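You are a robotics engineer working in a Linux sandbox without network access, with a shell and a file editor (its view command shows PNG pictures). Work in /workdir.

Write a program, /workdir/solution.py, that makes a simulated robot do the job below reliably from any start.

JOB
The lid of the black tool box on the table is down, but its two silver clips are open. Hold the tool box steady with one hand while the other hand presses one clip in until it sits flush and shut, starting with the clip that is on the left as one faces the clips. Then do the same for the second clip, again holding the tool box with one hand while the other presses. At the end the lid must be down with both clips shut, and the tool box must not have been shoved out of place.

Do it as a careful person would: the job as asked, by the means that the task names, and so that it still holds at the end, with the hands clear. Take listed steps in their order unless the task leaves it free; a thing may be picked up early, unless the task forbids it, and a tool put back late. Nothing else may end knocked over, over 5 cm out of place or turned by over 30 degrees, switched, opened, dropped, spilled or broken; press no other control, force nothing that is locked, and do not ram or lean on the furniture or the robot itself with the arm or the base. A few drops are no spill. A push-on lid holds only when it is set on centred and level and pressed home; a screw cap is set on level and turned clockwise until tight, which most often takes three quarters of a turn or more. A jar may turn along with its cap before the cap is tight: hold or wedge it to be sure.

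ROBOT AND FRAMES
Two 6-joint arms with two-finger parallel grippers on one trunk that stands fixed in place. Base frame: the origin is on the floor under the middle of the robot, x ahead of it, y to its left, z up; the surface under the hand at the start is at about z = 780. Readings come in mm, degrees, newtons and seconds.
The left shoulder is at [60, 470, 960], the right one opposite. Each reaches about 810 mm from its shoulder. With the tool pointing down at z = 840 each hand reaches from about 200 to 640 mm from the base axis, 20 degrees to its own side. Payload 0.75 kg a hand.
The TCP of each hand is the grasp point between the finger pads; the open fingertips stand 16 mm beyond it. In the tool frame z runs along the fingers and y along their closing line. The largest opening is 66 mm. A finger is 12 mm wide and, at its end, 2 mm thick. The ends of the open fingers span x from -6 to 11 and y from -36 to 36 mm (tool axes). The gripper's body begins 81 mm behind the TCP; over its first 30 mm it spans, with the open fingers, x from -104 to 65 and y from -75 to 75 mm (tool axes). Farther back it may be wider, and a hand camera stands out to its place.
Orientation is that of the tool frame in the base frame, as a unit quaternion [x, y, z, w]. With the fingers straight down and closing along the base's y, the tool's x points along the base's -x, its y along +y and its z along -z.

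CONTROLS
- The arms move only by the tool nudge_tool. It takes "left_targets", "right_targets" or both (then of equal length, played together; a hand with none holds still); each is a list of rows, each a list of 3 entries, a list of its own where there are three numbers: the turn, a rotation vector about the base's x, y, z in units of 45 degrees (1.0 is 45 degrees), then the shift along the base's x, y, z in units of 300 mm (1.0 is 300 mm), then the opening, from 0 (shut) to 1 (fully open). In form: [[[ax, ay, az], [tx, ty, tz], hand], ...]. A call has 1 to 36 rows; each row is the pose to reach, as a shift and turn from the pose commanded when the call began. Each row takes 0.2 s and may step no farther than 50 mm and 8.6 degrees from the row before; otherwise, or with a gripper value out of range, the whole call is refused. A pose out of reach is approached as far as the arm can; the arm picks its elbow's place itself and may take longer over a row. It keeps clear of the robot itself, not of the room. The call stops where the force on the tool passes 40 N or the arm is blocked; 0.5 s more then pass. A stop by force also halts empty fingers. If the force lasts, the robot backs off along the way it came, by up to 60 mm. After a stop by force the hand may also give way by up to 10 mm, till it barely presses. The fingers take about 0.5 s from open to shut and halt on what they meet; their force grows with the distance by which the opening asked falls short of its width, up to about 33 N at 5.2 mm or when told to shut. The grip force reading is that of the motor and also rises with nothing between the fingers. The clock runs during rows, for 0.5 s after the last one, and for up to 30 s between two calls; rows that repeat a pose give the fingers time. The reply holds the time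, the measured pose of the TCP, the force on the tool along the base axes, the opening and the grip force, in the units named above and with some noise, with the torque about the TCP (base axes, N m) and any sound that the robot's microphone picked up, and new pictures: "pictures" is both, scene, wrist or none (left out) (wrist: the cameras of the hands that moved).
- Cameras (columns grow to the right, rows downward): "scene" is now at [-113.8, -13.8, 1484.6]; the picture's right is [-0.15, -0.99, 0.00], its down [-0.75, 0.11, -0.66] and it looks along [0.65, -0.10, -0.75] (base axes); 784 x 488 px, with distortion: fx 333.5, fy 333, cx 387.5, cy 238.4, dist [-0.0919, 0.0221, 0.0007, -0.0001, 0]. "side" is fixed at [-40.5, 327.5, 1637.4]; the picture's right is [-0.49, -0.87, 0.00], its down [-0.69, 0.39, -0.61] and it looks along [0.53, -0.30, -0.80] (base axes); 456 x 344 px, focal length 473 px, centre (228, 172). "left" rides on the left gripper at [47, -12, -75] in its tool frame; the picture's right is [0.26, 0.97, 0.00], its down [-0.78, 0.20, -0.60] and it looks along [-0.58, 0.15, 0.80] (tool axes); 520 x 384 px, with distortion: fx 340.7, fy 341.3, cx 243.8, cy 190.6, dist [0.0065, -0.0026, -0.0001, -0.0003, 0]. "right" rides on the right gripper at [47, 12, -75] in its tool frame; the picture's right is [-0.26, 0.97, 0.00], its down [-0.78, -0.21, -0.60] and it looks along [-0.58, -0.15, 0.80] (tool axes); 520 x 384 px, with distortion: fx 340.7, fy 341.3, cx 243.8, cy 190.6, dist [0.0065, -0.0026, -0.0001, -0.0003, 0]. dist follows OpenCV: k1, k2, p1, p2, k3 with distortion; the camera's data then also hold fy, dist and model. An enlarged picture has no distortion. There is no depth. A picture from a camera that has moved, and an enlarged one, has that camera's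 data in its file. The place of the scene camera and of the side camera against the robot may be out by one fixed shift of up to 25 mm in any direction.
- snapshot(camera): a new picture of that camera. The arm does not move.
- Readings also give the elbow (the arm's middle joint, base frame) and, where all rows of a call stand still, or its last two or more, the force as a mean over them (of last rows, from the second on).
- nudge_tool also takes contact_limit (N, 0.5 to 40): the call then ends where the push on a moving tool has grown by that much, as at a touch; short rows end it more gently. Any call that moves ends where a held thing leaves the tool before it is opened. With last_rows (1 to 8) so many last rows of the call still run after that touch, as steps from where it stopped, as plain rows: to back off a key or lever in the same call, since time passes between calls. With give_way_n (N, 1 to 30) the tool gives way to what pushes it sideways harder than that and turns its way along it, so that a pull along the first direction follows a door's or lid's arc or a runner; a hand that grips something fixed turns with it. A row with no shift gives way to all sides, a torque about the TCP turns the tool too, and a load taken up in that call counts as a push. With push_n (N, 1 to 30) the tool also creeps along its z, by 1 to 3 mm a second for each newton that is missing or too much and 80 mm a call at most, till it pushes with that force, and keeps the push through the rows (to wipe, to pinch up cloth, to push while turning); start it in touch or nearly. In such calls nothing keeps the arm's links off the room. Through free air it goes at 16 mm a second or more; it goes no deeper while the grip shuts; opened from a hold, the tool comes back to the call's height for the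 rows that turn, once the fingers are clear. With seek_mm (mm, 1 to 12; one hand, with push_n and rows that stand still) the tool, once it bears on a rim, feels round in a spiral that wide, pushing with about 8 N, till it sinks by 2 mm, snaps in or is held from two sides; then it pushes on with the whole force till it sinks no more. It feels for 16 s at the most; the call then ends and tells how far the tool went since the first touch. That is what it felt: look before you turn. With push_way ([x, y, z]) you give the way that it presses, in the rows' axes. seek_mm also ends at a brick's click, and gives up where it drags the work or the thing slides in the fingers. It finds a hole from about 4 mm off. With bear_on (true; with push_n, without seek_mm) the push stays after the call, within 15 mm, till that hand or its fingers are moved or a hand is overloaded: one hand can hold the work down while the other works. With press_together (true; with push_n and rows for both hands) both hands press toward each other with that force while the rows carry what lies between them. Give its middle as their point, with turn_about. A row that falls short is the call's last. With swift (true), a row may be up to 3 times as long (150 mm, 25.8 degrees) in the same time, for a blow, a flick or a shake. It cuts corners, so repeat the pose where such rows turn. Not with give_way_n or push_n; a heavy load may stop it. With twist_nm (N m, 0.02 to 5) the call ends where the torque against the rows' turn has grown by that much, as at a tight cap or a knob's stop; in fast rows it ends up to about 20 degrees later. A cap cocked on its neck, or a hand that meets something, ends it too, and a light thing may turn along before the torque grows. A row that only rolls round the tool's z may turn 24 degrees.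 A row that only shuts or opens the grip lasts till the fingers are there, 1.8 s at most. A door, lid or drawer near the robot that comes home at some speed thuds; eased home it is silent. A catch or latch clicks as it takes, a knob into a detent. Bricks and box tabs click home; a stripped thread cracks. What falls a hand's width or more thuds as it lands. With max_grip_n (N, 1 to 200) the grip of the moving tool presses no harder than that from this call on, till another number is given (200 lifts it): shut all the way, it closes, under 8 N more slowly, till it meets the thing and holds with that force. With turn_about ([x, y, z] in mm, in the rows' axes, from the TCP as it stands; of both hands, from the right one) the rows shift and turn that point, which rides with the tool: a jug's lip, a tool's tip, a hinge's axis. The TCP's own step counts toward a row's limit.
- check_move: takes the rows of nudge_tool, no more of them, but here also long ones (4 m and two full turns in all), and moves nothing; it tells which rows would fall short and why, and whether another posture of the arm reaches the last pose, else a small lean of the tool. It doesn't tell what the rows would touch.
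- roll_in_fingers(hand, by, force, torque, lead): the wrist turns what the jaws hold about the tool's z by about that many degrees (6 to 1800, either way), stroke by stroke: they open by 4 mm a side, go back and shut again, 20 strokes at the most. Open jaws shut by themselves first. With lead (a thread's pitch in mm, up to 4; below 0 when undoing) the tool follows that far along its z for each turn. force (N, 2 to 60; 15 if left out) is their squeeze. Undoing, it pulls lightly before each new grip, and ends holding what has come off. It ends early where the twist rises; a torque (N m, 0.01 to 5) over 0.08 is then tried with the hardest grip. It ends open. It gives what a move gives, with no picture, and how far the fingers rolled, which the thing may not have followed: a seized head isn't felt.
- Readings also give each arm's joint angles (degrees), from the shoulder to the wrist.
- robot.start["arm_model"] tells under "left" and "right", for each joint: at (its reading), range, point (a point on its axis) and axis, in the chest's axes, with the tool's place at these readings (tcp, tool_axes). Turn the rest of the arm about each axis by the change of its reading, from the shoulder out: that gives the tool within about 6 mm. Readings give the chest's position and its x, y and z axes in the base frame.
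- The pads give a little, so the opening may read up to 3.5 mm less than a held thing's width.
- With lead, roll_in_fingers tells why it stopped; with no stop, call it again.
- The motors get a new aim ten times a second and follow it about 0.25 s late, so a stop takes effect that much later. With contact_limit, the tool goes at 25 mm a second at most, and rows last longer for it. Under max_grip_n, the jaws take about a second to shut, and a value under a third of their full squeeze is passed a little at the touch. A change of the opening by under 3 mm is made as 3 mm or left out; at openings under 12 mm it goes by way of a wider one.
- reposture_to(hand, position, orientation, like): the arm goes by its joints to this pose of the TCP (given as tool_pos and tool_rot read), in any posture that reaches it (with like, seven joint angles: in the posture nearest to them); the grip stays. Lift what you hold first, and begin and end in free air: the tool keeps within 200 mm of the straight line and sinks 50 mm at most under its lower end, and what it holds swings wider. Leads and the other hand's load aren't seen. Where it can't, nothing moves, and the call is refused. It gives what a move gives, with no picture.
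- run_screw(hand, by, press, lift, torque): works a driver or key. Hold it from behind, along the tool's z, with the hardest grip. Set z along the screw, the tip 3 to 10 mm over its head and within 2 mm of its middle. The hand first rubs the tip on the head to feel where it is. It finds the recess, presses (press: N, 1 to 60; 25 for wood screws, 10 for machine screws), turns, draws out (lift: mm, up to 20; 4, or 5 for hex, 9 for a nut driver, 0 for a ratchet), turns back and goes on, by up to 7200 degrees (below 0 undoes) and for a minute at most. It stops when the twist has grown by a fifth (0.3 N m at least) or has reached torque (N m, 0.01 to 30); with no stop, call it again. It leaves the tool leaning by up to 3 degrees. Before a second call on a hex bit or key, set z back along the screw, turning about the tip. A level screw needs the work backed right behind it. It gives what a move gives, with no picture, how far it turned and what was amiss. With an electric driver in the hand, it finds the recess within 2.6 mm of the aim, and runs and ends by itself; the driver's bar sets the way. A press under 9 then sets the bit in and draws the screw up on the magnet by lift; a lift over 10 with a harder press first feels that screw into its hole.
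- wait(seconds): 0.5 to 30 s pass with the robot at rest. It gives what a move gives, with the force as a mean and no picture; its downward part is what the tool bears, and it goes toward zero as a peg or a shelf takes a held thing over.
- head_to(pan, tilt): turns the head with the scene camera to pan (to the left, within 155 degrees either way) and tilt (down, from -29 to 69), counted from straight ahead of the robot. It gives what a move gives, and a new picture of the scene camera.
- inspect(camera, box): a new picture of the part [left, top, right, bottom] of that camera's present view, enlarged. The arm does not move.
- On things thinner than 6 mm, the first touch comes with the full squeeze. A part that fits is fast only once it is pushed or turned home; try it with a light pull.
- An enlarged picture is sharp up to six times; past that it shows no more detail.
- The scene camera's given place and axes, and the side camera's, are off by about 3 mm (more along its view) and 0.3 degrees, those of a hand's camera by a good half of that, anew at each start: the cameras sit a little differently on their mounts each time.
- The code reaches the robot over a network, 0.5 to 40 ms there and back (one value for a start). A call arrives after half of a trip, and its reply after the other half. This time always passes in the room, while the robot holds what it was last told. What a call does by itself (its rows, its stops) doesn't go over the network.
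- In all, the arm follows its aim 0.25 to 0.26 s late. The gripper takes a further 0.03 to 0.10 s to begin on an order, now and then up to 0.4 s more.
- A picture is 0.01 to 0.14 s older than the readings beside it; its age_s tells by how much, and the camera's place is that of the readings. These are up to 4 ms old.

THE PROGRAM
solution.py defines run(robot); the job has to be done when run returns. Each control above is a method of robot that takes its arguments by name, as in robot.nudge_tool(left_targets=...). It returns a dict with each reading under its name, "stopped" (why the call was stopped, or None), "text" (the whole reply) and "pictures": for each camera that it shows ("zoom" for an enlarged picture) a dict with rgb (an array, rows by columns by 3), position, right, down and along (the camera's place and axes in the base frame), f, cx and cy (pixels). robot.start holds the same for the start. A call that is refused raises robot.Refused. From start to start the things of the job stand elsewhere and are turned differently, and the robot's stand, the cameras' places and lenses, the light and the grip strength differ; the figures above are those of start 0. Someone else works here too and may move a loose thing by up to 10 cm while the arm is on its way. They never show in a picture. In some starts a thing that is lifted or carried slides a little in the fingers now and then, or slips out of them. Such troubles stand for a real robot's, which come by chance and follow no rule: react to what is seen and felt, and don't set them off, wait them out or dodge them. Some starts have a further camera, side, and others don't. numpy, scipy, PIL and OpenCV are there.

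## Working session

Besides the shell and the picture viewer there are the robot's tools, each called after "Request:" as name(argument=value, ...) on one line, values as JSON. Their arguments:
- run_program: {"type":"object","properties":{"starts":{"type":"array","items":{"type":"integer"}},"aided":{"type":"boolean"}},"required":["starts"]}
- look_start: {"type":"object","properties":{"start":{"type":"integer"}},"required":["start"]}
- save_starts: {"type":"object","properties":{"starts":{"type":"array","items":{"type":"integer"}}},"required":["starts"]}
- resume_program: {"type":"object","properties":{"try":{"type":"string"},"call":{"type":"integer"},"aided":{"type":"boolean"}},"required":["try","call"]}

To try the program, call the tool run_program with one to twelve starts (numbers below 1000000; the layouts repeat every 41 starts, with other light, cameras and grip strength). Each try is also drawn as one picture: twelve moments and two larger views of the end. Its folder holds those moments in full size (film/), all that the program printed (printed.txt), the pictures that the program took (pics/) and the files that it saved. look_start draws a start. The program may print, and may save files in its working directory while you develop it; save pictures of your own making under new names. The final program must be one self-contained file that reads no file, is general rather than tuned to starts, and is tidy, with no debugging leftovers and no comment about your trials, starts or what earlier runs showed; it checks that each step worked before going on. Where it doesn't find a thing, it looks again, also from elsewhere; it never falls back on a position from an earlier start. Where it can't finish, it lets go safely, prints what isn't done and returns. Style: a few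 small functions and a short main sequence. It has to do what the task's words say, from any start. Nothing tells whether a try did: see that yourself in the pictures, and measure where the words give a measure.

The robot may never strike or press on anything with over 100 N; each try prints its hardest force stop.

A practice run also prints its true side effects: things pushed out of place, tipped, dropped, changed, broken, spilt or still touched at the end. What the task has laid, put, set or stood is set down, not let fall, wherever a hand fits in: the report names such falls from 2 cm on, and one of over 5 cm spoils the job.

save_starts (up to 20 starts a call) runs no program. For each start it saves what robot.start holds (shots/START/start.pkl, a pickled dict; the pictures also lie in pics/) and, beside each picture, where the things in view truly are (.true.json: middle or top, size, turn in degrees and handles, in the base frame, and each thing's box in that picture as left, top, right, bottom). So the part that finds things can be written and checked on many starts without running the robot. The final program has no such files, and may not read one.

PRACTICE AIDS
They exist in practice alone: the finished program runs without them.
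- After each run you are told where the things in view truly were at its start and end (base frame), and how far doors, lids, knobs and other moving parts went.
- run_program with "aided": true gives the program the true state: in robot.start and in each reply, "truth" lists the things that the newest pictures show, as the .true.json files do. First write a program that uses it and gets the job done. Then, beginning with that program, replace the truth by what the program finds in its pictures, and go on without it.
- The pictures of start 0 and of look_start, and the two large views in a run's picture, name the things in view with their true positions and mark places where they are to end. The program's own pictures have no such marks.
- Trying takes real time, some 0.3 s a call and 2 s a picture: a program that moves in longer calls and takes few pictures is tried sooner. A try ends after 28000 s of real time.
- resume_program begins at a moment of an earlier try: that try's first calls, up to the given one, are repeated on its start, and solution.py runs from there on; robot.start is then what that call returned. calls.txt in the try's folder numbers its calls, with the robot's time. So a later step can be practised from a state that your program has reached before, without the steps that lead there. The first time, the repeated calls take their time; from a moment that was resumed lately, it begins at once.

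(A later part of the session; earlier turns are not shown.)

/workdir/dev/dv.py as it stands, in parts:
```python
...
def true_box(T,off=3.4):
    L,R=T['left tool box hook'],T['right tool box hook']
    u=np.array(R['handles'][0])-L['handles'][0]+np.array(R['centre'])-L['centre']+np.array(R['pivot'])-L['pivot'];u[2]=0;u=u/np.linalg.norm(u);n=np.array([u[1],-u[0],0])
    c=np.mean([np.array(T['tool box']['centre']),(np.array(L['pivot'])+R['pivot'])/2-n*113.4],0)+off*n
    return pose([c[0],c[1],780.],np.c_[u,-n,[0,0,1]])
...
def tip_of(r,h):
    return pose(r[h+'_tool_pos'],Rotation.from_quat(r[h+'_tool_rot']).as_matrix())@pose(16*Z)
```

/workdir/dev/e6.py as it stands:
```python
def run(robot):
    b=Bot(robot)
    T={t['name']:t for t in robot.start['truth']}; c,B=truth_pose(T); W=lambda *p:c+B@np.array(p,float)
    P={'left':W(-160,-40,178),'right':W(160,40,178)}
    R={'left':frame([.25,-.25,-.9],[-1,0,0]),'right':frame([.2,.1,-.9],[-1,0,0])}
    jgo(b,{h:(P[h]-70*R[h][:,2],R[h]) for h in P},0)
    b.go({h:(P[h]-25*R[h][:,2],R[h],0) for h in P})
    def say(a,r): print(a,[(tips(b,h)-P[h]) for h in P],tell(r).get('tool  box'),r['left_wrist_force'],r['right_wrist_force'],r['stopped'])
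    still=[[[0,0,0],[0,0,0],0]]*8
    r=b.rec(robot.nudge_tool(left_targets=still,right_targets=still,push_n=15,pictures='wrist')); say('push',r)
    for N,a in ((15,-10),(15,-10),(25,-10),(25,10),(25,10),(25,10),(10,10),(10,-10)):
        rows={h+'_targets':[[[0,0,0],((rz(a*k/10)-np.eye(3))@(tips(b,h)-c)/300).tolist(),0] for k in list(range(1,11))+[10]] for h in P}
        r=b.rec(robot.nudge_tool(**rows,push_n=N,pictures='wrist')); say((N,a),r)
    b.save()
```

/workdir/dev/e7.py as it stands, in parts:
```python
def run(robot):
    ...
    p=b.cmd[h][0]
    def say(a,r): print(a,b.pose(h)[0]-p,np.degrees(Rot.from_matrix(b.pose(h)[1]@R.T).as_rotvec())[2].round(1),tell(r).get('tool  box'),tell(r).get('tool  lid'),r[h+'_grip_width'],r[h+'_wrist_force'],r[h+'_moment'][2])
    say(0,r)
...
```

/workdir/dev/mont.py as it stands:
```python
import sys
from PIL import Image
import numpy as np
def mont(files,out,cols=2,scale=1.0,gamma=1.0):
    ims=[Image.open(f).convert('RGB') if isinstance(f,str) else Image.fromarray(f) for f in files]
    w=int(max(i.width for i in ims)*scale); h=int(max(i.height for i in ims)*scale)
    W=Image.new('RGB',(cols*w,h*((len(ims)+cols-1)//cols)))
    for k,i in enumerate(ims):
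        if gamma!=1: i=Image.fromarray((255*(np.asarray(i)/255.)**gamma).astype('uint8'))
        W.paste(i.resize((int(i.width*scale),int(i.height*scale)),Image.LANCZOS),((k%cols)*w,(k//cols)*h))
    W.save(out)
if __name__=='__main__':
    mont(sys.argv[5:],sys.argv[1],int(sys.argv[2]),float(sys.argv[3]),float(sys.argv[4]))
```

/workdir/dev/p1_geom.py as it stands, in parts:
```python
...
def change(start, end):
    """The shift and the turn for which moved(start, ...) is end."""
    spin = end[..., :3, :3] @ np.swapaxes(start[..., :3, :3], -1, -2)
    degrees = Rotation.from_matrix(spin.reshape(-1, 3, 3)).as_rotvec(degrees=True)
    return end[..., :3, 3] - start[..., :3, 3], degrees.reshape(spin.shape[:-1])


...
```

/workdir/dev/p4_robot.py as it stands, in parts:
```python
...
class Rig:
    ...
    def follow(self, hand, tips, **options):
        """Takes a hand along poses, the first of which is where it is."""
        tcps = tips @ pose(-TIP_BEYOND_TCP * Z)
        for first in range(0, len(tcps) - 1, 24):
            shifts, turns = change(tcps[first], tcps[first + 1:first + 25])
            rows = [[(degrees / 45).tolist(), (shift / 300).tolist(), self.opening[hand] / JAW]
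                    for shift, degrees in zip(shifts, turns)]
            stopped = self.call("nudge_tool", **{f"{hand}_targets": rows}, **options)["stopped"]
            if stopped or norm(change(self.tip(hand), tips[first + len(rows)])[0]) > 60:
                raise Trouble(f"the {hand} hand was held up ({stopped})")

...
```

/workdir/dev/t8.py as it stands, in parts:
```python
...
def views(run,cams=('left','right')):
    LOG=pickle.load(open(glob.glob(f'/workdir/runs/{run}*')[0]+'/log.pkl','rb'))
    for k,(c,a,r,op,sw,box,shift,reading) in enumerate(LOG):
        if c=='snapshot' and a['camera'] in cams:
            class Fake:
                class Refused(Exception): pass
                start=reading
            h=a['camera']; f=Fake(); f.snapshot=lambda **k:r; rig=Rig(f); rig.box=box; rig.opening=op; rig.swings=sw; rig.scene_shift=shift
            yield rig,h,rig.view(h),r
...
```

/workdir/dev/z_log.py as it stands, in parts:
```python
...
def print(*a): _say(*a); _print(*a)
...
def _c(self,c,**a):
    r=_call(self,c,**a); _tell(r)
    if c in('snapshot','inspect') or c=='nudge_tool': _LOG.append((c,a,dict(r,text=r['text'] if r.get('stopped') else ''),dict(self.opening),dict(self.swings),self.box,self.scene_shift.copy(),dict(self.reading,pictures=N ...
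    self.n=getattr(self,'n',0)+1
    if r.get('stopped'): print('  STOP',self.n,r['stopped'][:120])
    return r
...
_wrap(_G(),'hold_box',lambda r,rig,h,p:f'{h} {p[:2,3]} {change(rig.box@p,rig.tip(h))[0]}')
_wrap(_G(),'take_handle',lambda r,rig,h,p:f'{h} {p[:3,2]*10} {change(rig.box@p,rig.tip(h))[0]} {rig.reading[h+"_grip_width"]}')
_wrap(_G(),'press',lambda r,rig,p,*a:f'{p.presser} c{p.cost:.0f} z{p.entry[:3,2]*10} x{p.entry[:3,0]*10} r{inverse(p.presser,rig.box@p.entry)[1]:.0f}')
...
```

```bash
cd /workdir/runs; sed 's/\[(/(/' 014_start0/full.txt | cut -c1-130 | awk '!(/^locate/ && prev==$3$4$5){print} {prev=$3$4$5}' | head -120
```

```text
locate #9 [451.3  19.6 170.6] 0.62 (452.0, 33.0, 170.0), 90.0, 90.0, -0.0]
locate #12 [451.2  19.5 170.6] 0.64 (452.0, 33.0, 170.0), 90.0, 90.0, -0.0]
fit_by #13 left 0.70 [3.4 8.4 4.4] [ 1.3 -1.4 -0.2]
locate #15 [454.8  28.1 170.5] 0.62 (452.0, 33.0, 170.0), 90.0, 90.0, -0.0]
locate #19 [455.1  28.2 170.3] 0.59 (452.0, 33.0, 170.0), 90.0, 90.0, -0.0]
hold_b right [50. 52.] [1.1 0.6 4.2]
locate #23 [455.   28.  170.2] 0.58 (452.0, 33.0, 170.0), 90.0, 90.0, -0.0]
locate #26 [454.9  27.7 170.2] 0.57 (453.0, 34.0, 170.0), 90.0, 90.0, -0.0]
fit_by #27 left 0.59 [-14.8  -0.9  -8.8] [ 4.  -2.  -2.4]
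read_s 0.0 0.62 (453.0, 34.0, 170.0), 90.0, 90.0, -0.0]
fit_by #27 left 0.59 [-14.8  -0.9  -8.8] [ 4.  -2.  -2.4]
read_s 0.0 0.62 (453.0, 34.0, 170.0), 90.0, 90.0, -0.0]
shutting the left clip: the left hand does not get to its place
locate #69 [455.8  28.6 170.6] 0.61 (453.0, 34.0, 170.0), 14.0, 90.0, -0.0]
locate #72 [456.1  28.5 170.1] 0.58 (453.0, 34.0, 170.0), 14.0, 90.0, -0.0]
hold_b right [50. 52.] [1.5 1.4 4. ]
locate #75 [455.9  28.4 170. ] 0.59 (453.0, 34.0, 170.0), 14.0, 90.0, -0.0]
locate #79 [455.9  28.2 170.1] 0.56 (453.0, 34.0, 170.0), 14.1, 90.0, -0.0]
fit_by #80 left 0.24 [  6.3  -0.9 -12. ] [ 3.6 -1.  -1.1]
read_s 87.0 0.22 (453.0, 34.0, 170.0), 14.1, 90.0, -0.0]
fit_by #80 left 0.39 [-12.8  -1.2 -11. ] [ 1.6  3.  -0.6]
read_s 87.0 0.54 (453.0, 34.0, 170.0), 14.1, 90.0, -0.0]
press left c57 z[-6.   6.9 -4.1] x[ 5.1 -0.6 -8.6] r489
fit_by #114 left 0.51 [-11.7  -4.8  -9.4] [ 3.8 -2.  -2.6]
read_s 90.0 0.56 (454.0, 34.0, 170.0), 0.1, 90.0, -0.0]
fit_by #114 left 0.51 [-11.7  -4.9  -9.5] [ 3.8 -2.  -2.6]
read_s 90.0 0.56 (454.0, 34.0, 170.0), 0.1, 90.0, -0.0]
locate #122 [456.1  28.7 170.3] 0.60 (454.0, 34.0, 170.0), 0.1, 90.0, -0.0]
locate #126 [456.2  28.6 170.1] 0.60 (454.0, 34.0, 170.0), 0.1, 90.0, -0.0]
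hold_b right [50. 52.] [1.1 0.4 5.6]
locate #130 [456.2  28.4 169.9] 0.59 (454.0, 34.0, 170.0), 0.1, 90.0, -0.0]
locate #132 [456.1  28.6 169.9] 0.58 (454.0, 34.0, 170.0), 0.1, 90.0, -0.0]
fit_by #133 left 0.63 [-15.7   9.   -9. ] [ 2.5 -3.  -1.5]
read_s 0.0 0.63 (454.0, 34.0, 170.0), 0.1, 90.0, -0.0]
fit_by #133 left 0.62 [-15.7   9.   -9. ] [ 2.5 -3.  -1.5]
read_s 0.0 0.63 (454.0, 34.0, 170.0), 0.1, 90.0, -0.0]
press left c43 z[ 3.1  8.1 -5. ] x[ 9.5 -2.7  1.5] r393
fit_by #160 left 0.38 [-12.9   8.5 -11.4] [ 2.  -2.6 -3. ]
read_s 45.0 0.53 (454.0, 34.0, 170.0), 0.2, 44.7, -0.0]
fit_by #160 left 0.63 [-15.1   9.2  -9.2] [ 2.5 -3.  -1.6]
read_s 45.0 0.61 (454.0, 34.0, 170.0), 0.2, 44.7, -0.0]
press left c43 z[ 3.1  8.1 -5. ] x[ 9.5 -2.7  1.5] r393
fit_by #187 left 0.40 [-13.7   9.6  -9.1] [ 2.5 -3.1 -1.7]
read_s 51.0 0.62 (455.0, 34.0, 170.0), 0.3, 39.6, -0.0]
fit_by #187 left 0.64 [-13.8   9.8  -9.5] [ 2.4 -3.1 -1.7]
read_s 51.0 0.64 (455.0, 34.0, 170.0), 0.3, 39.6, -0.0]
press left c43 z[ 3.1  8.1 -5. ] x[ 9.5 -2.7  1.5] r393
fit_by #214 left 0.40 [-9.   9.4 -9.1] [ 2.5 -3.1 -2.1]
read_s 51.0 0.65 (458.0, 33.0, 170.0), 0.4, 38.7, -0.0]
fit_by #214 left 0.66 [-8.5  9.1 -9.3] [ 2.5 -3.  -2.3]
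read_s 51.0 0.66 (458.0, 33.0, 170.0), 0.4, 38.7, -0.0]
shutting the right clip: the clip does not go home
locate #223 [460.2  27.5 169.8] 0.60 (458.0, 33.0, 170.0), 0.5, 38.8, -0.0]
locate #226 [460.9  28.4 169.2] 0.56 (458.0, 33.0, 170.0), 0.5, 38.8, -0.0]
hold_b right [50. 52.] [0.8 1.7 4.8]
locate #230 [460.7  27.9 169.2] 0.57 (458.0, 33.0, 170.0), 0.5, 38.8, -0.0]
locate #233 [460.8  28.1 169.1] 0.58 (458.0, 33.0, 170.0), 0.5, 38.9, -0.0]
fit_by #234 left 0.63 [-16.7   7.5  -9.2] [ 2.7 -2.7 -1.9]
read_s 51.0 0.65 (458.0, 33.0, 170.0), 0.5, 38.9, -0.0]
fit_by #234 left 0.63 [-16.7   7.5  -9.2] [ 2.7 -2.7 -1.9]
read_s 51.0 0.65 (458.0, 33.0, 170.0), 0.5, 38.9, -0.0]
press left c45 z[ 2.1  8.4 -5. ] x[ 9.8 -1.5  1.5] r380
fit_by #260 left 0.40 [-16.5   7.7  -9.2] [ 2.7 -2.7 -1.8]
read_s 52.5 0.62 (458.0, 33.0, 170.0), 0.7, 37.6, -0.0]
fit_by #260 left 0.62 [-16.4   7.7  -9.5] [ 2.7 -2.7 -1.9]
read_s 52.5 0.63 (458.0, 33.0, 170.0), 0.7, 37.6, -0.0]
press left c45 z[ 2.1  8.4 -5. ] x[ 9.8 -1.5  1.5] r380
fit_by #287 left 0.48 [-15.1   7.7  -9.4] [ 2.7 -2.8 -1.9]
read_s 82.5 0.58 (459.0, 33.0, 169.0), 0.8, 7.3, -0.0]
fit_by #287 left 0.58 [-14.9   7.7  -9.3] [ 2.7 -2.8 -1.9]
read_s 82.5 0.57 (459.0, 33.0, 169.0), 0.8, 7.3, -0.0]
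press left c45 z[ 2.1  8.4 -5. ] x[ 9.8 -1.5  1.5] r380
fit_by #306 left 0.57 [-6.8  6.6 -9.5] [ 2.7 -2.9 -2.7]
read_s 90.0 0.54 (464.0, 30.0, 168.0), 0.8, 0.0, -0.0]
fit_by #306 left 0.57 [-6.8  6.7 -9.5] [ 2.7 -2.9 -2.8]
read_s 90.0 0.54 (464.0, 30.0, 168.0), 0.8, 0.0, -0.0]
locate #314 [467.6  27.3 169.3] 0.55 (464.0, 30.0, 168.0), 0.9, 0.1, -0.0]
locate #315 [467.7  27.4 169.2] 0.56 (464.0, 30.0, 168.0), 0.9, 0.1, -0.0]
locate #317 [466.5  26.2 169.8] 0.62 (464.0, 30.0, 168.0), 0.9, 0.1, -0.0]
fit_by #318 left 0.73 [-8.5 -0.4  8.1] [ 1.  -3.4 -4.4]
take_h left [-7.7  0.9 -6.4] [-8.4 -5.9  9.6] 11.0
locate #325 [466.4  28.3 169.8] 0.59 (464.0, 32.0, 168.0), 0.9, 0.1, -0.0]
locate #330 [457.9  31.7 170. ] 0.56 (455.0, 35.0, 169.0), 0.9, 0.1, -0.0]
locate #335 [450.8  25.2 168.5] 0.56 (447.0, 27.0, 167.0), 0.9, 0.1, -0.0]
locate #343 [424.5  31.  168.6] 0.54 (421.0, 33.0, 168.0), 0.9, 0.1, 0.0]
putting the box back: the box is not back in its place
locate #344 [424.5  31.1 168.5] 0.54 (421.0, 33.0, 168.0), 0.9, 0.1, 0.0]
locate #348 [424.4  32.2 168.7] 0.58 (421.0, 33.0, 168.0), 0.9, 0.1, -0.0]
fit_by #349 left 0.70 [-7.2 -2.3  7.2] [ 0.8 -3.4 -3.7]
take_h left [-6.8  1.  -7.2] [-4.2 -6.8  9.2] 11.0
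locate #357 [425.   34.2 168.4] 0.55 (421.0, 35.0, 168.0), 1.0, 0.1, -0.0]
locate #363 [453.5  18.7 170.2] 0.64 (451.0, 24.0, 170.0), 1.0, 0.2, -0.0]
locate #367 [457.8  27.8 171. ] 0.62 (455.0, 32.0, 170.0), 1.0, 0.2, -0.0]
locate #374 [457.6  38.1 170.7] 0.61 (455.0, 43.0, 170.0), 1.0, 0.2, -0.0]
putting the box back: the box is not back in its place
locate #375 [457.6  38.2 170.8] 0.61 (455.0, 43.0, 170.0), 1.0, 0.2, -0.0]
locate #378 [457.4  38.1 171. ] 0.63 (455.0, 43.0, 170.0), 1.0, 0.2, -0.0]
fit_by #379 left 0.72 [-6.2  1.5  7.3] [ 1.1 -3.4 -3.4]
take_h left [-6.8  0.  -7.3] [-5.9 -4.2  7.9] 9.9
locate #386 [457.6  38.5 170.9] 0.60 (455.0, 44.0, 170.0), 1.0, 0.2, -0.0]
locate #391 [460.1  29.3 169.7] 0.60 (457.0, 34.0, 169.0), 1.0, 0.2, -0.0]
locate #393 [456.2  25.6 169.8] 0.61 (454.0, 31.0, 170.0), 1.0, 0.2, -0.0]
locate #400 [452.4  17.3 169.7] 0.63 (450.0, 23.0, 170.0), 1.1, 0.2, -0.0]
putting the box back: the box is not back in its place
locate #401 [452.5  17.4 169.7] 0.62 (450.0, 23.0, 170.0), 1.1, 0.2, -0.0]
locate #405 [452.4  17.2 169.8] 0.67 (450.0, 23.0, 170.0), 1.1, 0.2, -0.0]
fit_by #406 left 0.77 [-6.8  1.1  7.2] [ 1.1 -3.6 -2.8]
take_h left [-6.8  1.  -7.2] [-3.8 -2.6  8.6] 10.8
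locate #414 [452.6  18.7 169.9] 0.63 (450.0, 24.0, 170.0), 1.1, 0.2, -0.0]
locate #419 [451.9  26.4 170.5] 0.61 (449.0, 31.0, 170.0), 1.1, 0.3, -0.0]
locate #426 [451.7  35.7 170.7] 0.61 (449.0, 41.0, 170.0), 1.1, 0.3, -0.0]
putting the box back: the box is not back in its place
locate #427 [451.7  35.6 170.6] 0.61 (449.0, 41.0, 170.0), 1.1, 0.3, -0.0]
locate #431 [451.7  35.7 170.8] 0.64 (449.0, 41.0, 170.0), 1.1, 0.3, -0.0]
fit_by #432 left 0.75 [-6.9  0.5  8. ] [ 1.1 -3.5 -3.3]
take_h left [-6.8  0.  -7.3] [-3.4 -4.3  7.8] 9.9
locate #439 [451.7  36.1 170.7] 0.60 (449.0, 42.0, 170.0), 1.1, 0.3, -0.0]
locate #444 [458.1  28.  169.9] 0.61 (456.0, 34.0, 170.0), 1.1, 0.3, -0.0]
locate #451 [457.8  28.7 170. ] 0.60 (455.0, 34.0, 170.0), 1.1, 0.3, -0.0]
Both clips are shut and the box is in its place.
```

View /workdir/runs/014_start0/film.png

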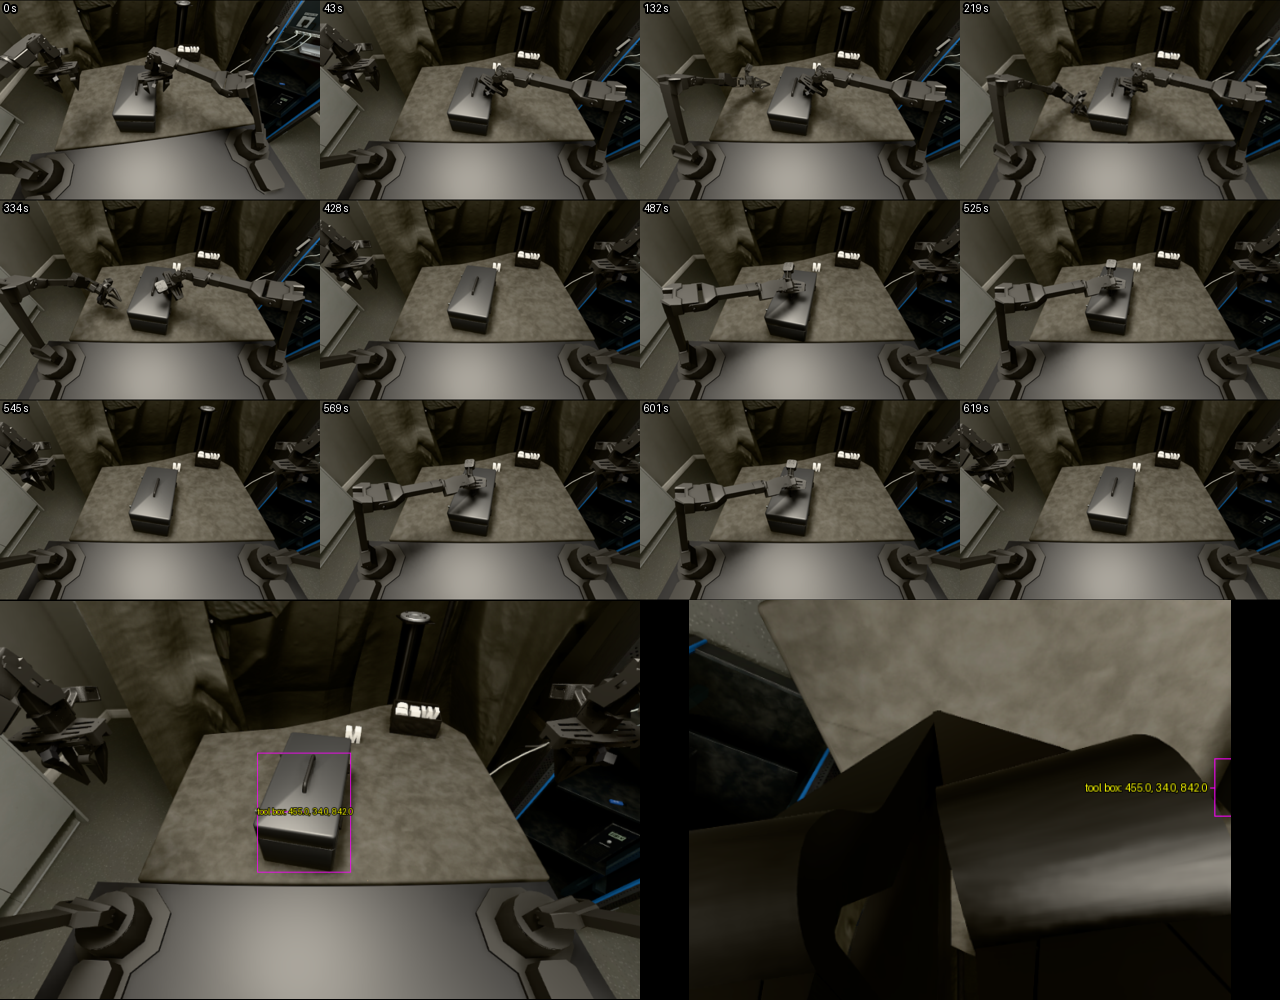

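```bash
cd /workdir/dev; cat > t14.py <<'E'
from dv import *
# trace of a hand in the box frame: run hand first last
run,h,a,b=sys.argv[1],sys.argv[2],int(sys.argv[3]),int(sys.argv[4])
LOG=pickle.load(open(glob.glob(f'/workdir/runs/{run}*')[0]+'/log.pkl','rb'))
prev=None
for k,(c,ar,r,op,sw,box,shift,reading) in enumerate(LOG):
    n=k+2
    t=tip_of(reading,h)
    if a<=n<=b:
        if c!='nudge_tool': print(n,c,ar.get('camera'))
        else:
            hh='left' if 'left_targets' in ar else 'right'; rows=ar[hh+'_targets']; R=box[:3,:3]
            T={x['name'][:1]+x['name'][-1:]:x.get('now',x['centre'][:2]) for x in r.get('truth',[]) if 'tool box' in x['name']}
            print(n,hh[0],len(rows),'cmd',np.array(rows[-1][1])*300@R,np.array(rows[-1][0])*45@R,'got',change(prev,t)[0]@R,change(prev,t)[1]@R,'at',(inv(box)@t)[:3,3],'F',np.array(reading[h+'_wrist_force'])@R,'w',reading[h+'_grip_width'],'P%s'%ar['push_n'] if 'push_n' in ar else '',T or '')
    prev=t
E
python3 t14.py 014_start0 left 326 344; python3 t14.py 014_start0 left 367 375; python3 t14.py 014_start0 left 133 160
```

```text
326 l 2 cmd [10.8  3.   0. ] [ 0.  -0.   1.7] got [ 3.4 -1.9 -0.2] [-0.5  0.3  1.4] at [ -7.9   9.5 193.3] F [-13.2   7.3   4.5] w 10.8 P3 {'tx': [461.0, 34.0], 'lk': 0.9, 'rk': 0.1, 'td': -0.0}
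327 l 2 cmd [7.3 4.5 0.1] [ 0.5 -0.3  0.3] got [ 1.3 -0.  -0.1] [0.1 0.2 0.7] at [ -6.5   9.5 193.3] F [-22.5  14.2   8.1] w 10.8 P3 {'tx': [460.0, 34.0], 'lk': 0.9, 'rk': 0.1, 'td': -0.0}
328 l 2 cmd [5.9 4.3 0.1] [ 0.4 -0.5 -0.5] got [ 3.2 -0.2  0.2] [ 0.1 -0.3  0.3] at [ -3.3   9.3 193.5] F [-21.7  12.2   9.7] w 10.8 P3 {'tx': [457.0, 35.0], 'lk': 0.9, 'rk': 0.1, 'td': -0.0}
329 l 1 cmd [2.7 4.4 0. ] [ 0.3 -0.2 -0.8] got [ 1.2  0.5 -0.1] [ 0.  -0.1 -0.3] at [ -2.1   9.8 193.4] F [-17.8   5.3   8.5] w 10.8 P3 {'tx': [455.0, 35.0], 'lk': 0.9, 'rk': 0.1, 'td': -0.0}
330 snapshot scene
331 l 1 cmd [2.3 4.7 0. ] [ 0.3 -0.1 -0.9] got [ 0.1  0.1 -0. ] [ 0.  -0.1 -0. ] at [-11.   11.8 193.3] F [-15.9   1.4   9.3] w 10.8 P3 {'tx': [455.0, 35.0], 'lk': 0.9, 'rk': 0.1, 'td': -0.0}
332 l 1 cmd [ 2.2  4.6 -0. ] [ 0.3  0.  -0.9] got [ 0.9  1.8 -0.1] [ 0.3 -0.1 -0.5] at [-10.   13.6 193.2] F [-15.6   1.   10.9] w 10.8 P3 {'tx': [454.0, 33.0], 'lk': 0.9, 'rk': 0.1, 'td': -0.0}
333 l 1 cmd [ 1.3  2.9 -0. ] [ 0.   0.1 -0.4] got [ 3.3  5.6 -0.1] [ 0.2 -0.1 -1.3] at [ -6.8  19.3 193.1] F [-11.    0.2   8. ] w 10.8 P3 {'tx': [450.0, 28.0], 'lk': 0.9, 'rk': 0.1, 'td': -0.0}
334 l 1 cmd [-1.9 -2.5 -0. ] [-0.1  0.2  0.9] got [2.6 1.8 0.1] [-0.   0.1  0.3] at [ -4.2  21.1 193.2] F [-4.5 -9.2  6. ] w 10.6 P3 {'tx': [447.0, 27.0], 'lk': 0.9, 'rk': 0.1, 'td': -0.0}
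335 snapshot scene
336 l 3 cmd [0. 0. 0.] [0. 0. 0.] got [ 7.6 10.3  1.7] [ 0.5  0.1 -0.8] at [ -2.8  23.4 195. ] F [ 1.3 -6.6  6.7] w 33.8  {'tx': [447.0, 28.0], 'lk': 0.9, 'rk': 0.1, 'td': -0.0}
337 l 4 cmd [32.2 -4.6 23.3] [0. 0. 0.] got [30.7 -2.7 -0.3] [-1.2 -1.7  0.2] at [ 27.9  20.7 194.7] F [-16.2  12.   -0.7] w 33.8  {'tx': [421.0, 35.0], 'lk': 0.9, 'rk': 0.1, 'td': -0.0}
338 l 2 cmd [ 1.8 -2.1 23.2] [ 1.2  1.7 -0.2] got [ 4.6 -1.5  8.1] [ 0.9 -0.2  0.3] at [ 32.5  19.2 202.8] F [-14.4  12.1  -6.6] w 34.0  {'tx': [421.0, 35.0], 'lk': 0.9, 'rk': 0.1, 'td': 0.0}
339 l 24 cmd [ 102.5 -130.   435.8] [40.4 27.1 -2.5] got [  97.5 -112.3  470.3] [41.9 28.8 -3.3] at [130.  -93.1 673.1] F [-6.3 10.2 10.8] w 33.6  {'tx': [421.0, 33.0], 'lk': 0.9, 'rk': 0.1}
340 l 24 cmd [ 137.6 -250.  -253.8] [-38.1 -80.4  -2.3] got [ 158.3 -268.1 -258.9] [-37.3 -79.   -0.8] at [ 288.4 -361.1  414.2] F [-0.1 -1.4  5.7] w 33.6  {'tx': [421.0, 33.0], 'lk': 0.9, 'rk': 0.1}
341 l 1 cmd [ 2.1  7.8 -4.5] [ 1.2 -2.  -3.1] got [ 3.   8.5 -5.4] [ 1.4 -2.  -3.3] at [ 291.4 -352.6  408.7] F [-0.1 -0.9  5.7] w 33.6  {'tx': [421.0, 33.0], 'lk': 0.9, 'rk': 0.1}
342 l 3 cmd [ -5.   -1.5 -34.7] [-1.7 -3.5 -1.5] got [ -2.6  -0.8 -34.8] [-1.8 -4.1 -1.6] at [ 288.8 -353.4  373.9] F [-1.  -1.3  8.3] w 33.6  {'tx': [421.0, 33.0], 'lk': 0.9, 'rk': 0.1}
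343 snapshot scene
344 snapshot scene
367 snapshot scene
368 l 3 cmd [0. 0. 0.] [0. 0. 0.] got [-0.7 -3.1  1.7] [-0.1 -0.   0.4] at [-12.4   4.2 193.8] F [-8.9 18.2  9.3] w 33.1  {'tx': [457.0, 41.0], 'lk': 1.0, 'rk': 0.2, 'td': -0.0}
369 l 4 cmd [29.  -4.5 27.2] [0. 0. 0.] got [ 19.6 -20.3  -0.4] [-2.4 -2.   1.6] at [  7.1 -16.1 193.4] F [-16.1  18.9  -1.4] w 34.7  {'tx': [455.0, 43.0], 'lk': 1.0, 'rk': 0.2, 'td': -0.0}
370 l 3 cmd [ 9.8 15.  27.1] [ 2.4  2.  -1.6] got [12.  12.3 19.9] [ 1.5  1.2 -1.1] at [ 19.1  -3.9 213.3] F [-1.2 -0.9 -9. ] w 34.5  {'tx': [455.0, 43.0], 'lk': 1.0, 'rk': 0.2, 'td': -0.0}
371 l 24 cmd [ 145.4 -327.5  170.8] [ -5.1 -20.4  17.5] got [ 144.8 -326.8  189.4] [ -3.6 -18.9  17.7] at [ 164.  -330.6  402.7] F [-2.5  1.7 -7.9] w 34.5  {'tx': [455.0, 43.0], 'lk': 1.0, 'rk': 0.2, 'td': -0.0}
372 l 6 cmd [102.2 -30.1  -5.2] [  7.9 -25.2  -5.1] got [109.5 -30.8  -4.1] [  8.4 -25.5  -4.6] at [ 273.4 -361.5  398.6] F [-1.6  2.1 -9.5] w 34.5  {'tx': [455.0, 43.0], 'lk': 1.0, 'rk': 0.2}
373 l 3 cmd [  4.4  -1.2 -24.6] [-1.2 -1.1 -1.7] got [  6.1  -2.6 -19.5] [-0.9 -0.7 -1.6] at [ 279.6 -364.   379.1] F [-10.2  -1.3  11.2] w 34.5  {'tx': [455.0, 43.0], 'lk': 1.0, 'rk': 0.2}
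374 snapshot scene
375 snapshot scene
133 snapshot left
134 l 3 cmd [0. 0. 0.] [0. 0. 0.] got [ 0.7  0.3 -2. ] [ 0.  -0.4  0. ] at [ 147.7 -166.4  142.4] F [ 2. -1.  3.] w 0.0  {'tx': [454.0, 34.0], 'lk': 0.1, 'rk': 90.0, 'td': -0.0}
135 l 8 cmd [ 13.4  12.2 -90.2] [-2.6  3.1 -1.9] got [ 12.2  11.7 -87.9] [-2.   3.4 -1.9] at [ 159.9 -154.7   54.4] F [-3.9 -0.9  5.4] w 0.0  {'tx': [454.0, 34.0], 'lk': 0.2, 'rk': 90.0, 'td': -0.0}
136 l 2 cmd [  1.1   8.1 -11. ] [-0.6 -0.3  0. ] got [  3.5   7.8 -12.4] [-0.9 -0.5 -0.1] at [ 163.3 -147.    42.1] F [-1.3 -0.9  5.1] w 0.0  {'tx': [454.0, 34.0], 'lk': 0.2, 'rk': 90.0, 'td': -0.0}
137 l 2 cmd [-2.2 12.1  1.2] [0.3 0.2 0.1] got [ 0.5 10.7  0.1] [ 0.2 -0.2  0.1] at [ 163.9 -136.2   42.1] F [11.5 -3.8  5.8] w 0.0  {'tx': [454.0, 34.0], 'lk': 0.2, 'rk': 90.0, 'td': -0.0}
138 l 1 cmd [-2.8  1.5  1.2] [0.1 0.4 0. ] got [-2.4  2.   0.7] [0.  0.3 0. ] at [ 161.5 -134.2   42.8] F [12.9 -2.8  5.4] w 0.0  {'tx': [454.0, 34.0], 'lk': 0.2, 'rk': 90.0, 'td': -0.0}
139 l 2 cmd [-0.4 12.5  0.5] [0.1 0.1 0. ] got [-1.  12.8  0.2] [0.  0.2 0.1] at [ 160.4 -121.4   43. ] F [ 5.1 -3.1  4.4] w 0.0  {'tx': [454.0, 34.0], 'lk': 0.2, 'rk': 90.0, 'td': -0.0}
140 l 1 cmd [ 0.6 -0.4 10.3] [ 0.1 -0.1 -0.1] got [ 1.6 -0.2  0.8] [-0.2 -1.   0.2] at [ 162.  -121.6   43.8] F [ 1.6  0.2 -5.3] w 0.0  {'tx': [454.0, 34.0], 'lk': 0.2, 'rk': 90.0, 'td': -0.0}
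141 l 1 cmd [-0.9 -0.2  9.5] [ 0.3  0.9 -0.3] got [0.1 0.  6.5] [ 0.3  0.3 -0.5] at [ 162.1 -121.5   50.4] F [-3.2  1.8 -8.6] w 0.0  {'tx': [454.0, 34.0], 'lk': 0.2, 'rk': 90.0, 'td': -0.0}
142 l 1 cmd [-1.  -0.2  3. ] [0.  0.6 0.1] got [-0.   0.1  1.1] [-0.1  0.   0. ] at [ 162.1 -121.4   51.5] F [ -3.5   1.6 -12.7] w 0.0  {'tx': [454.0, 34.0], 'lk': 0.2, 'rk': 89.7, 'td': -0.0}
143 l 1 cmd [ 5.4 -0.3  6.3] [0.1 0.6 0.1] got [ 1.3 -0.9  8.4] [ 0.2  1.  -0.1] at [ 163.4 -122.3   59.8] F [-14.3   1.6 -10. ] w 0.0  {'tx': [454.0, 34.0], 'lk': 0.2, 'rk': 75.0, 'td': -0.0}
144 l 1 cmd [ 4.1  0.5 -2.1] [-0.1 -0.4  0.3] got [2.9 0.3 0.4] [-0.1  0.   0.5] at [ 166.3 -122.    60.2] F [-14.2   1.2  -8.8] w 0.0  {'tx': [454.0, 34.0], 'lk': 0.2, 'rk': 73.0, 'td': -0.0}
145 l 1 cmd [7.4 0.3 2. ] [ 0.  -0.4 -0.3] got [ 7.5 -0.3  2.2] [ 0.1 -0.5  0.1] at [ 173.8 -122.3   62.4] F [-13.8   1.5  -8.2] w 0.0  {'tx': [454.0, 34.0], 'lk': 0.2, 'rk': 69.7, 'td': -0.0}
146 l 1 cmd [6.8 0.6 4.4] [-0.1  0.1 -0.4] got [6.1 0.4 5. ] [-0.1  0.2 -0.3] at [ 179.8 -121.9   67.3] F [-13.4   0.3  -9.8] w 0.0  {'tx': [454.0, 34.0], 'lk': 0.2, 'rk': 64.6, 'td': -0.0}
147 l 1 cmd [ 3.4  0.1 10.1] [-0.  -0.1 -0.1] got [ 2.6 -0.2  8.5] [-0.2  0.2 -0.1] at [ 182.4 -122.1   75.9] F [-11.5   0.2  -9.6] w 0.0  {'tx': [454.0, 34.0], 'lk': 0.2, 'rk': 54.7, 'td': -0.0}
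148 l 1 cmd [ 2.9  0.3 11.2] [ 0.2 -0.3 -0. ] got [ 3.2  0.9 11.6] [ 0.2  0.2 -0.1] at [ 185.6 -121.2   87.5] F [-13.4   2.7  -9.2] w 0.0  {'tx': [454.0, 34.0], 'lk': 0.2, 'rk': 44.6, 'td': -0.0}
149 l 1 cmd [-2.3 -0.6 11. ] [ 0.  -0.5  0.1] got [3.9 0.4 9.6] [-0.  -1.5 -0. ] at [ 189.5 -120.7   97.1] F [ 1.5  0.9 -9. ] w 0.0  {'tx': [454.0, 34.0], 'lk': 0.2, 'rk': 44.6, 'td': -0.0}
150 l 1 cmd [-6.  -1.   1.5] [0.1 1.1 0.2] got [-5.7 -1.   2.6] [-0.   0.8  0. ] at [ 183.8 -121.7   99.7] F [ 4.   1.4 -8.7] w 0.0  {'tx': [454.0, 34.0], 'lk': 0.2, 'rk': 44.6, 'td': -0.0}
151 l 2 cmd [-7.3 -0.  10.2] [0.1 0.3 0.1] got [-7.7  0.4  8.5] [ 0.3  0.4 -0. ] at [ 176.  -121.3  108.3] F [ 1.8  0.9 -9.9] w 0.0  {'tx': [454.0, 34.0], 'lk': 0.2, 'rk': 44.6, 'td': -0.0}
152 l 2 cmd [-8.6 -0.4 10.7] [-0.2 -0.1  0.2] got [-9.9  0.4  9.6] [-0.2  0.3 -0. ] at [ 166.2 -120.9  117.9] F [ 1.9  0.9 -9.4] w 0.0  {'tx': [454.0, 34.0], 'lk': 0.2, 'rk': 44.6, 'td': -0.0}
153 l 10 cmd [0. 0. 0.] [0. 0. 0.] got [-33.3  -0.1  11.9] [ 0.5  1.8 -0. ] at [ 132.9 -121.   129.7] F [15.6 -1.2  0.5] w 0.0 P7.0 {'tx': [454.0, 34.0], 'lk': 0.2, 'rk': 44.7, 'td': -0.0}
154 l 1 cmd [ 8. -8.  0.] [0. 0. 0.] got [ 3.6 -6.5 -4.9] [-0.2 -0.6  0.2] at [ 136.5 -127.5  124.8] F [-10.2   3.9  -3. ] w 0.0  {'tx': [454.0, 34.0], 'lk': 0.2, 'rk': 44.7, 'td': -0.0}
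155 l 1 cmd [ 4.4 -1.5  4.9] [ 0.2  0.6 -0.2] got [ 5.8 -2.  -0.5] [ 0.  -0.6 -0.1] at [ 142.3 -129.6  124.3] F [-15.5   3.7  -6. ] w 0.0  {'tx': [454.0, 34.0], 'lk': 0.2, 'rk': 44.7, 'td': -0.0}
156 l 1 cmd [-1.2  0.5  5.5] [ 0.2  1.2 -0.1] got [-0.4 -0.1  5.8] [ 0.2  1.1 -0.2] at [ 141.9 -129.7  130.1] F [-16.    2.7  -6.1] w 0.0  {'tx': [454.0, 34.0], 'lk': 0.2, 'rk': 44.7, 'td': -0.0}
157 l 2 cmd [ -0. -20.   0.] [0. 0. 0.] got [ -1.5 -18.6   0.8] [-0.1  0.4  0.2] at [ 140.4 -148.3  131. ] F [-15.    3.2  -6. ] w 0.0  {'tx': [454.0, 34.0], 'lk': 0.2, 'rk': 44.7, 'td': -0.0}
158 l 2 cmd [  6.2 -18.9  12.4] [ 2.3 -5.2  1.9] got [  6.7 -19.5  12.9] [ 2.5 -4.9  1.5] at [ 147.1 -167.8  143.9] F [-15.9   2.1  -6.4] w 0.0  {'tx': [454.0, 34.0], 'lk': 0.2, 'rk': 44.7, 'td': -0.0}
159 l 3 cmd [0. 0. 0.] [0. 0. 0.] got [ 1.3 -0.5  0.9] [ 0.1 -0.4 -0.1] at [ 148.4 -168.3  144.8] F [-13.2   1.1  -5.4] w 66.0  {'tx': [454.0, 34.0], 'lk': 0.2, 'rk': 44.7, 'td': -0.0}
160 snapshot left
```

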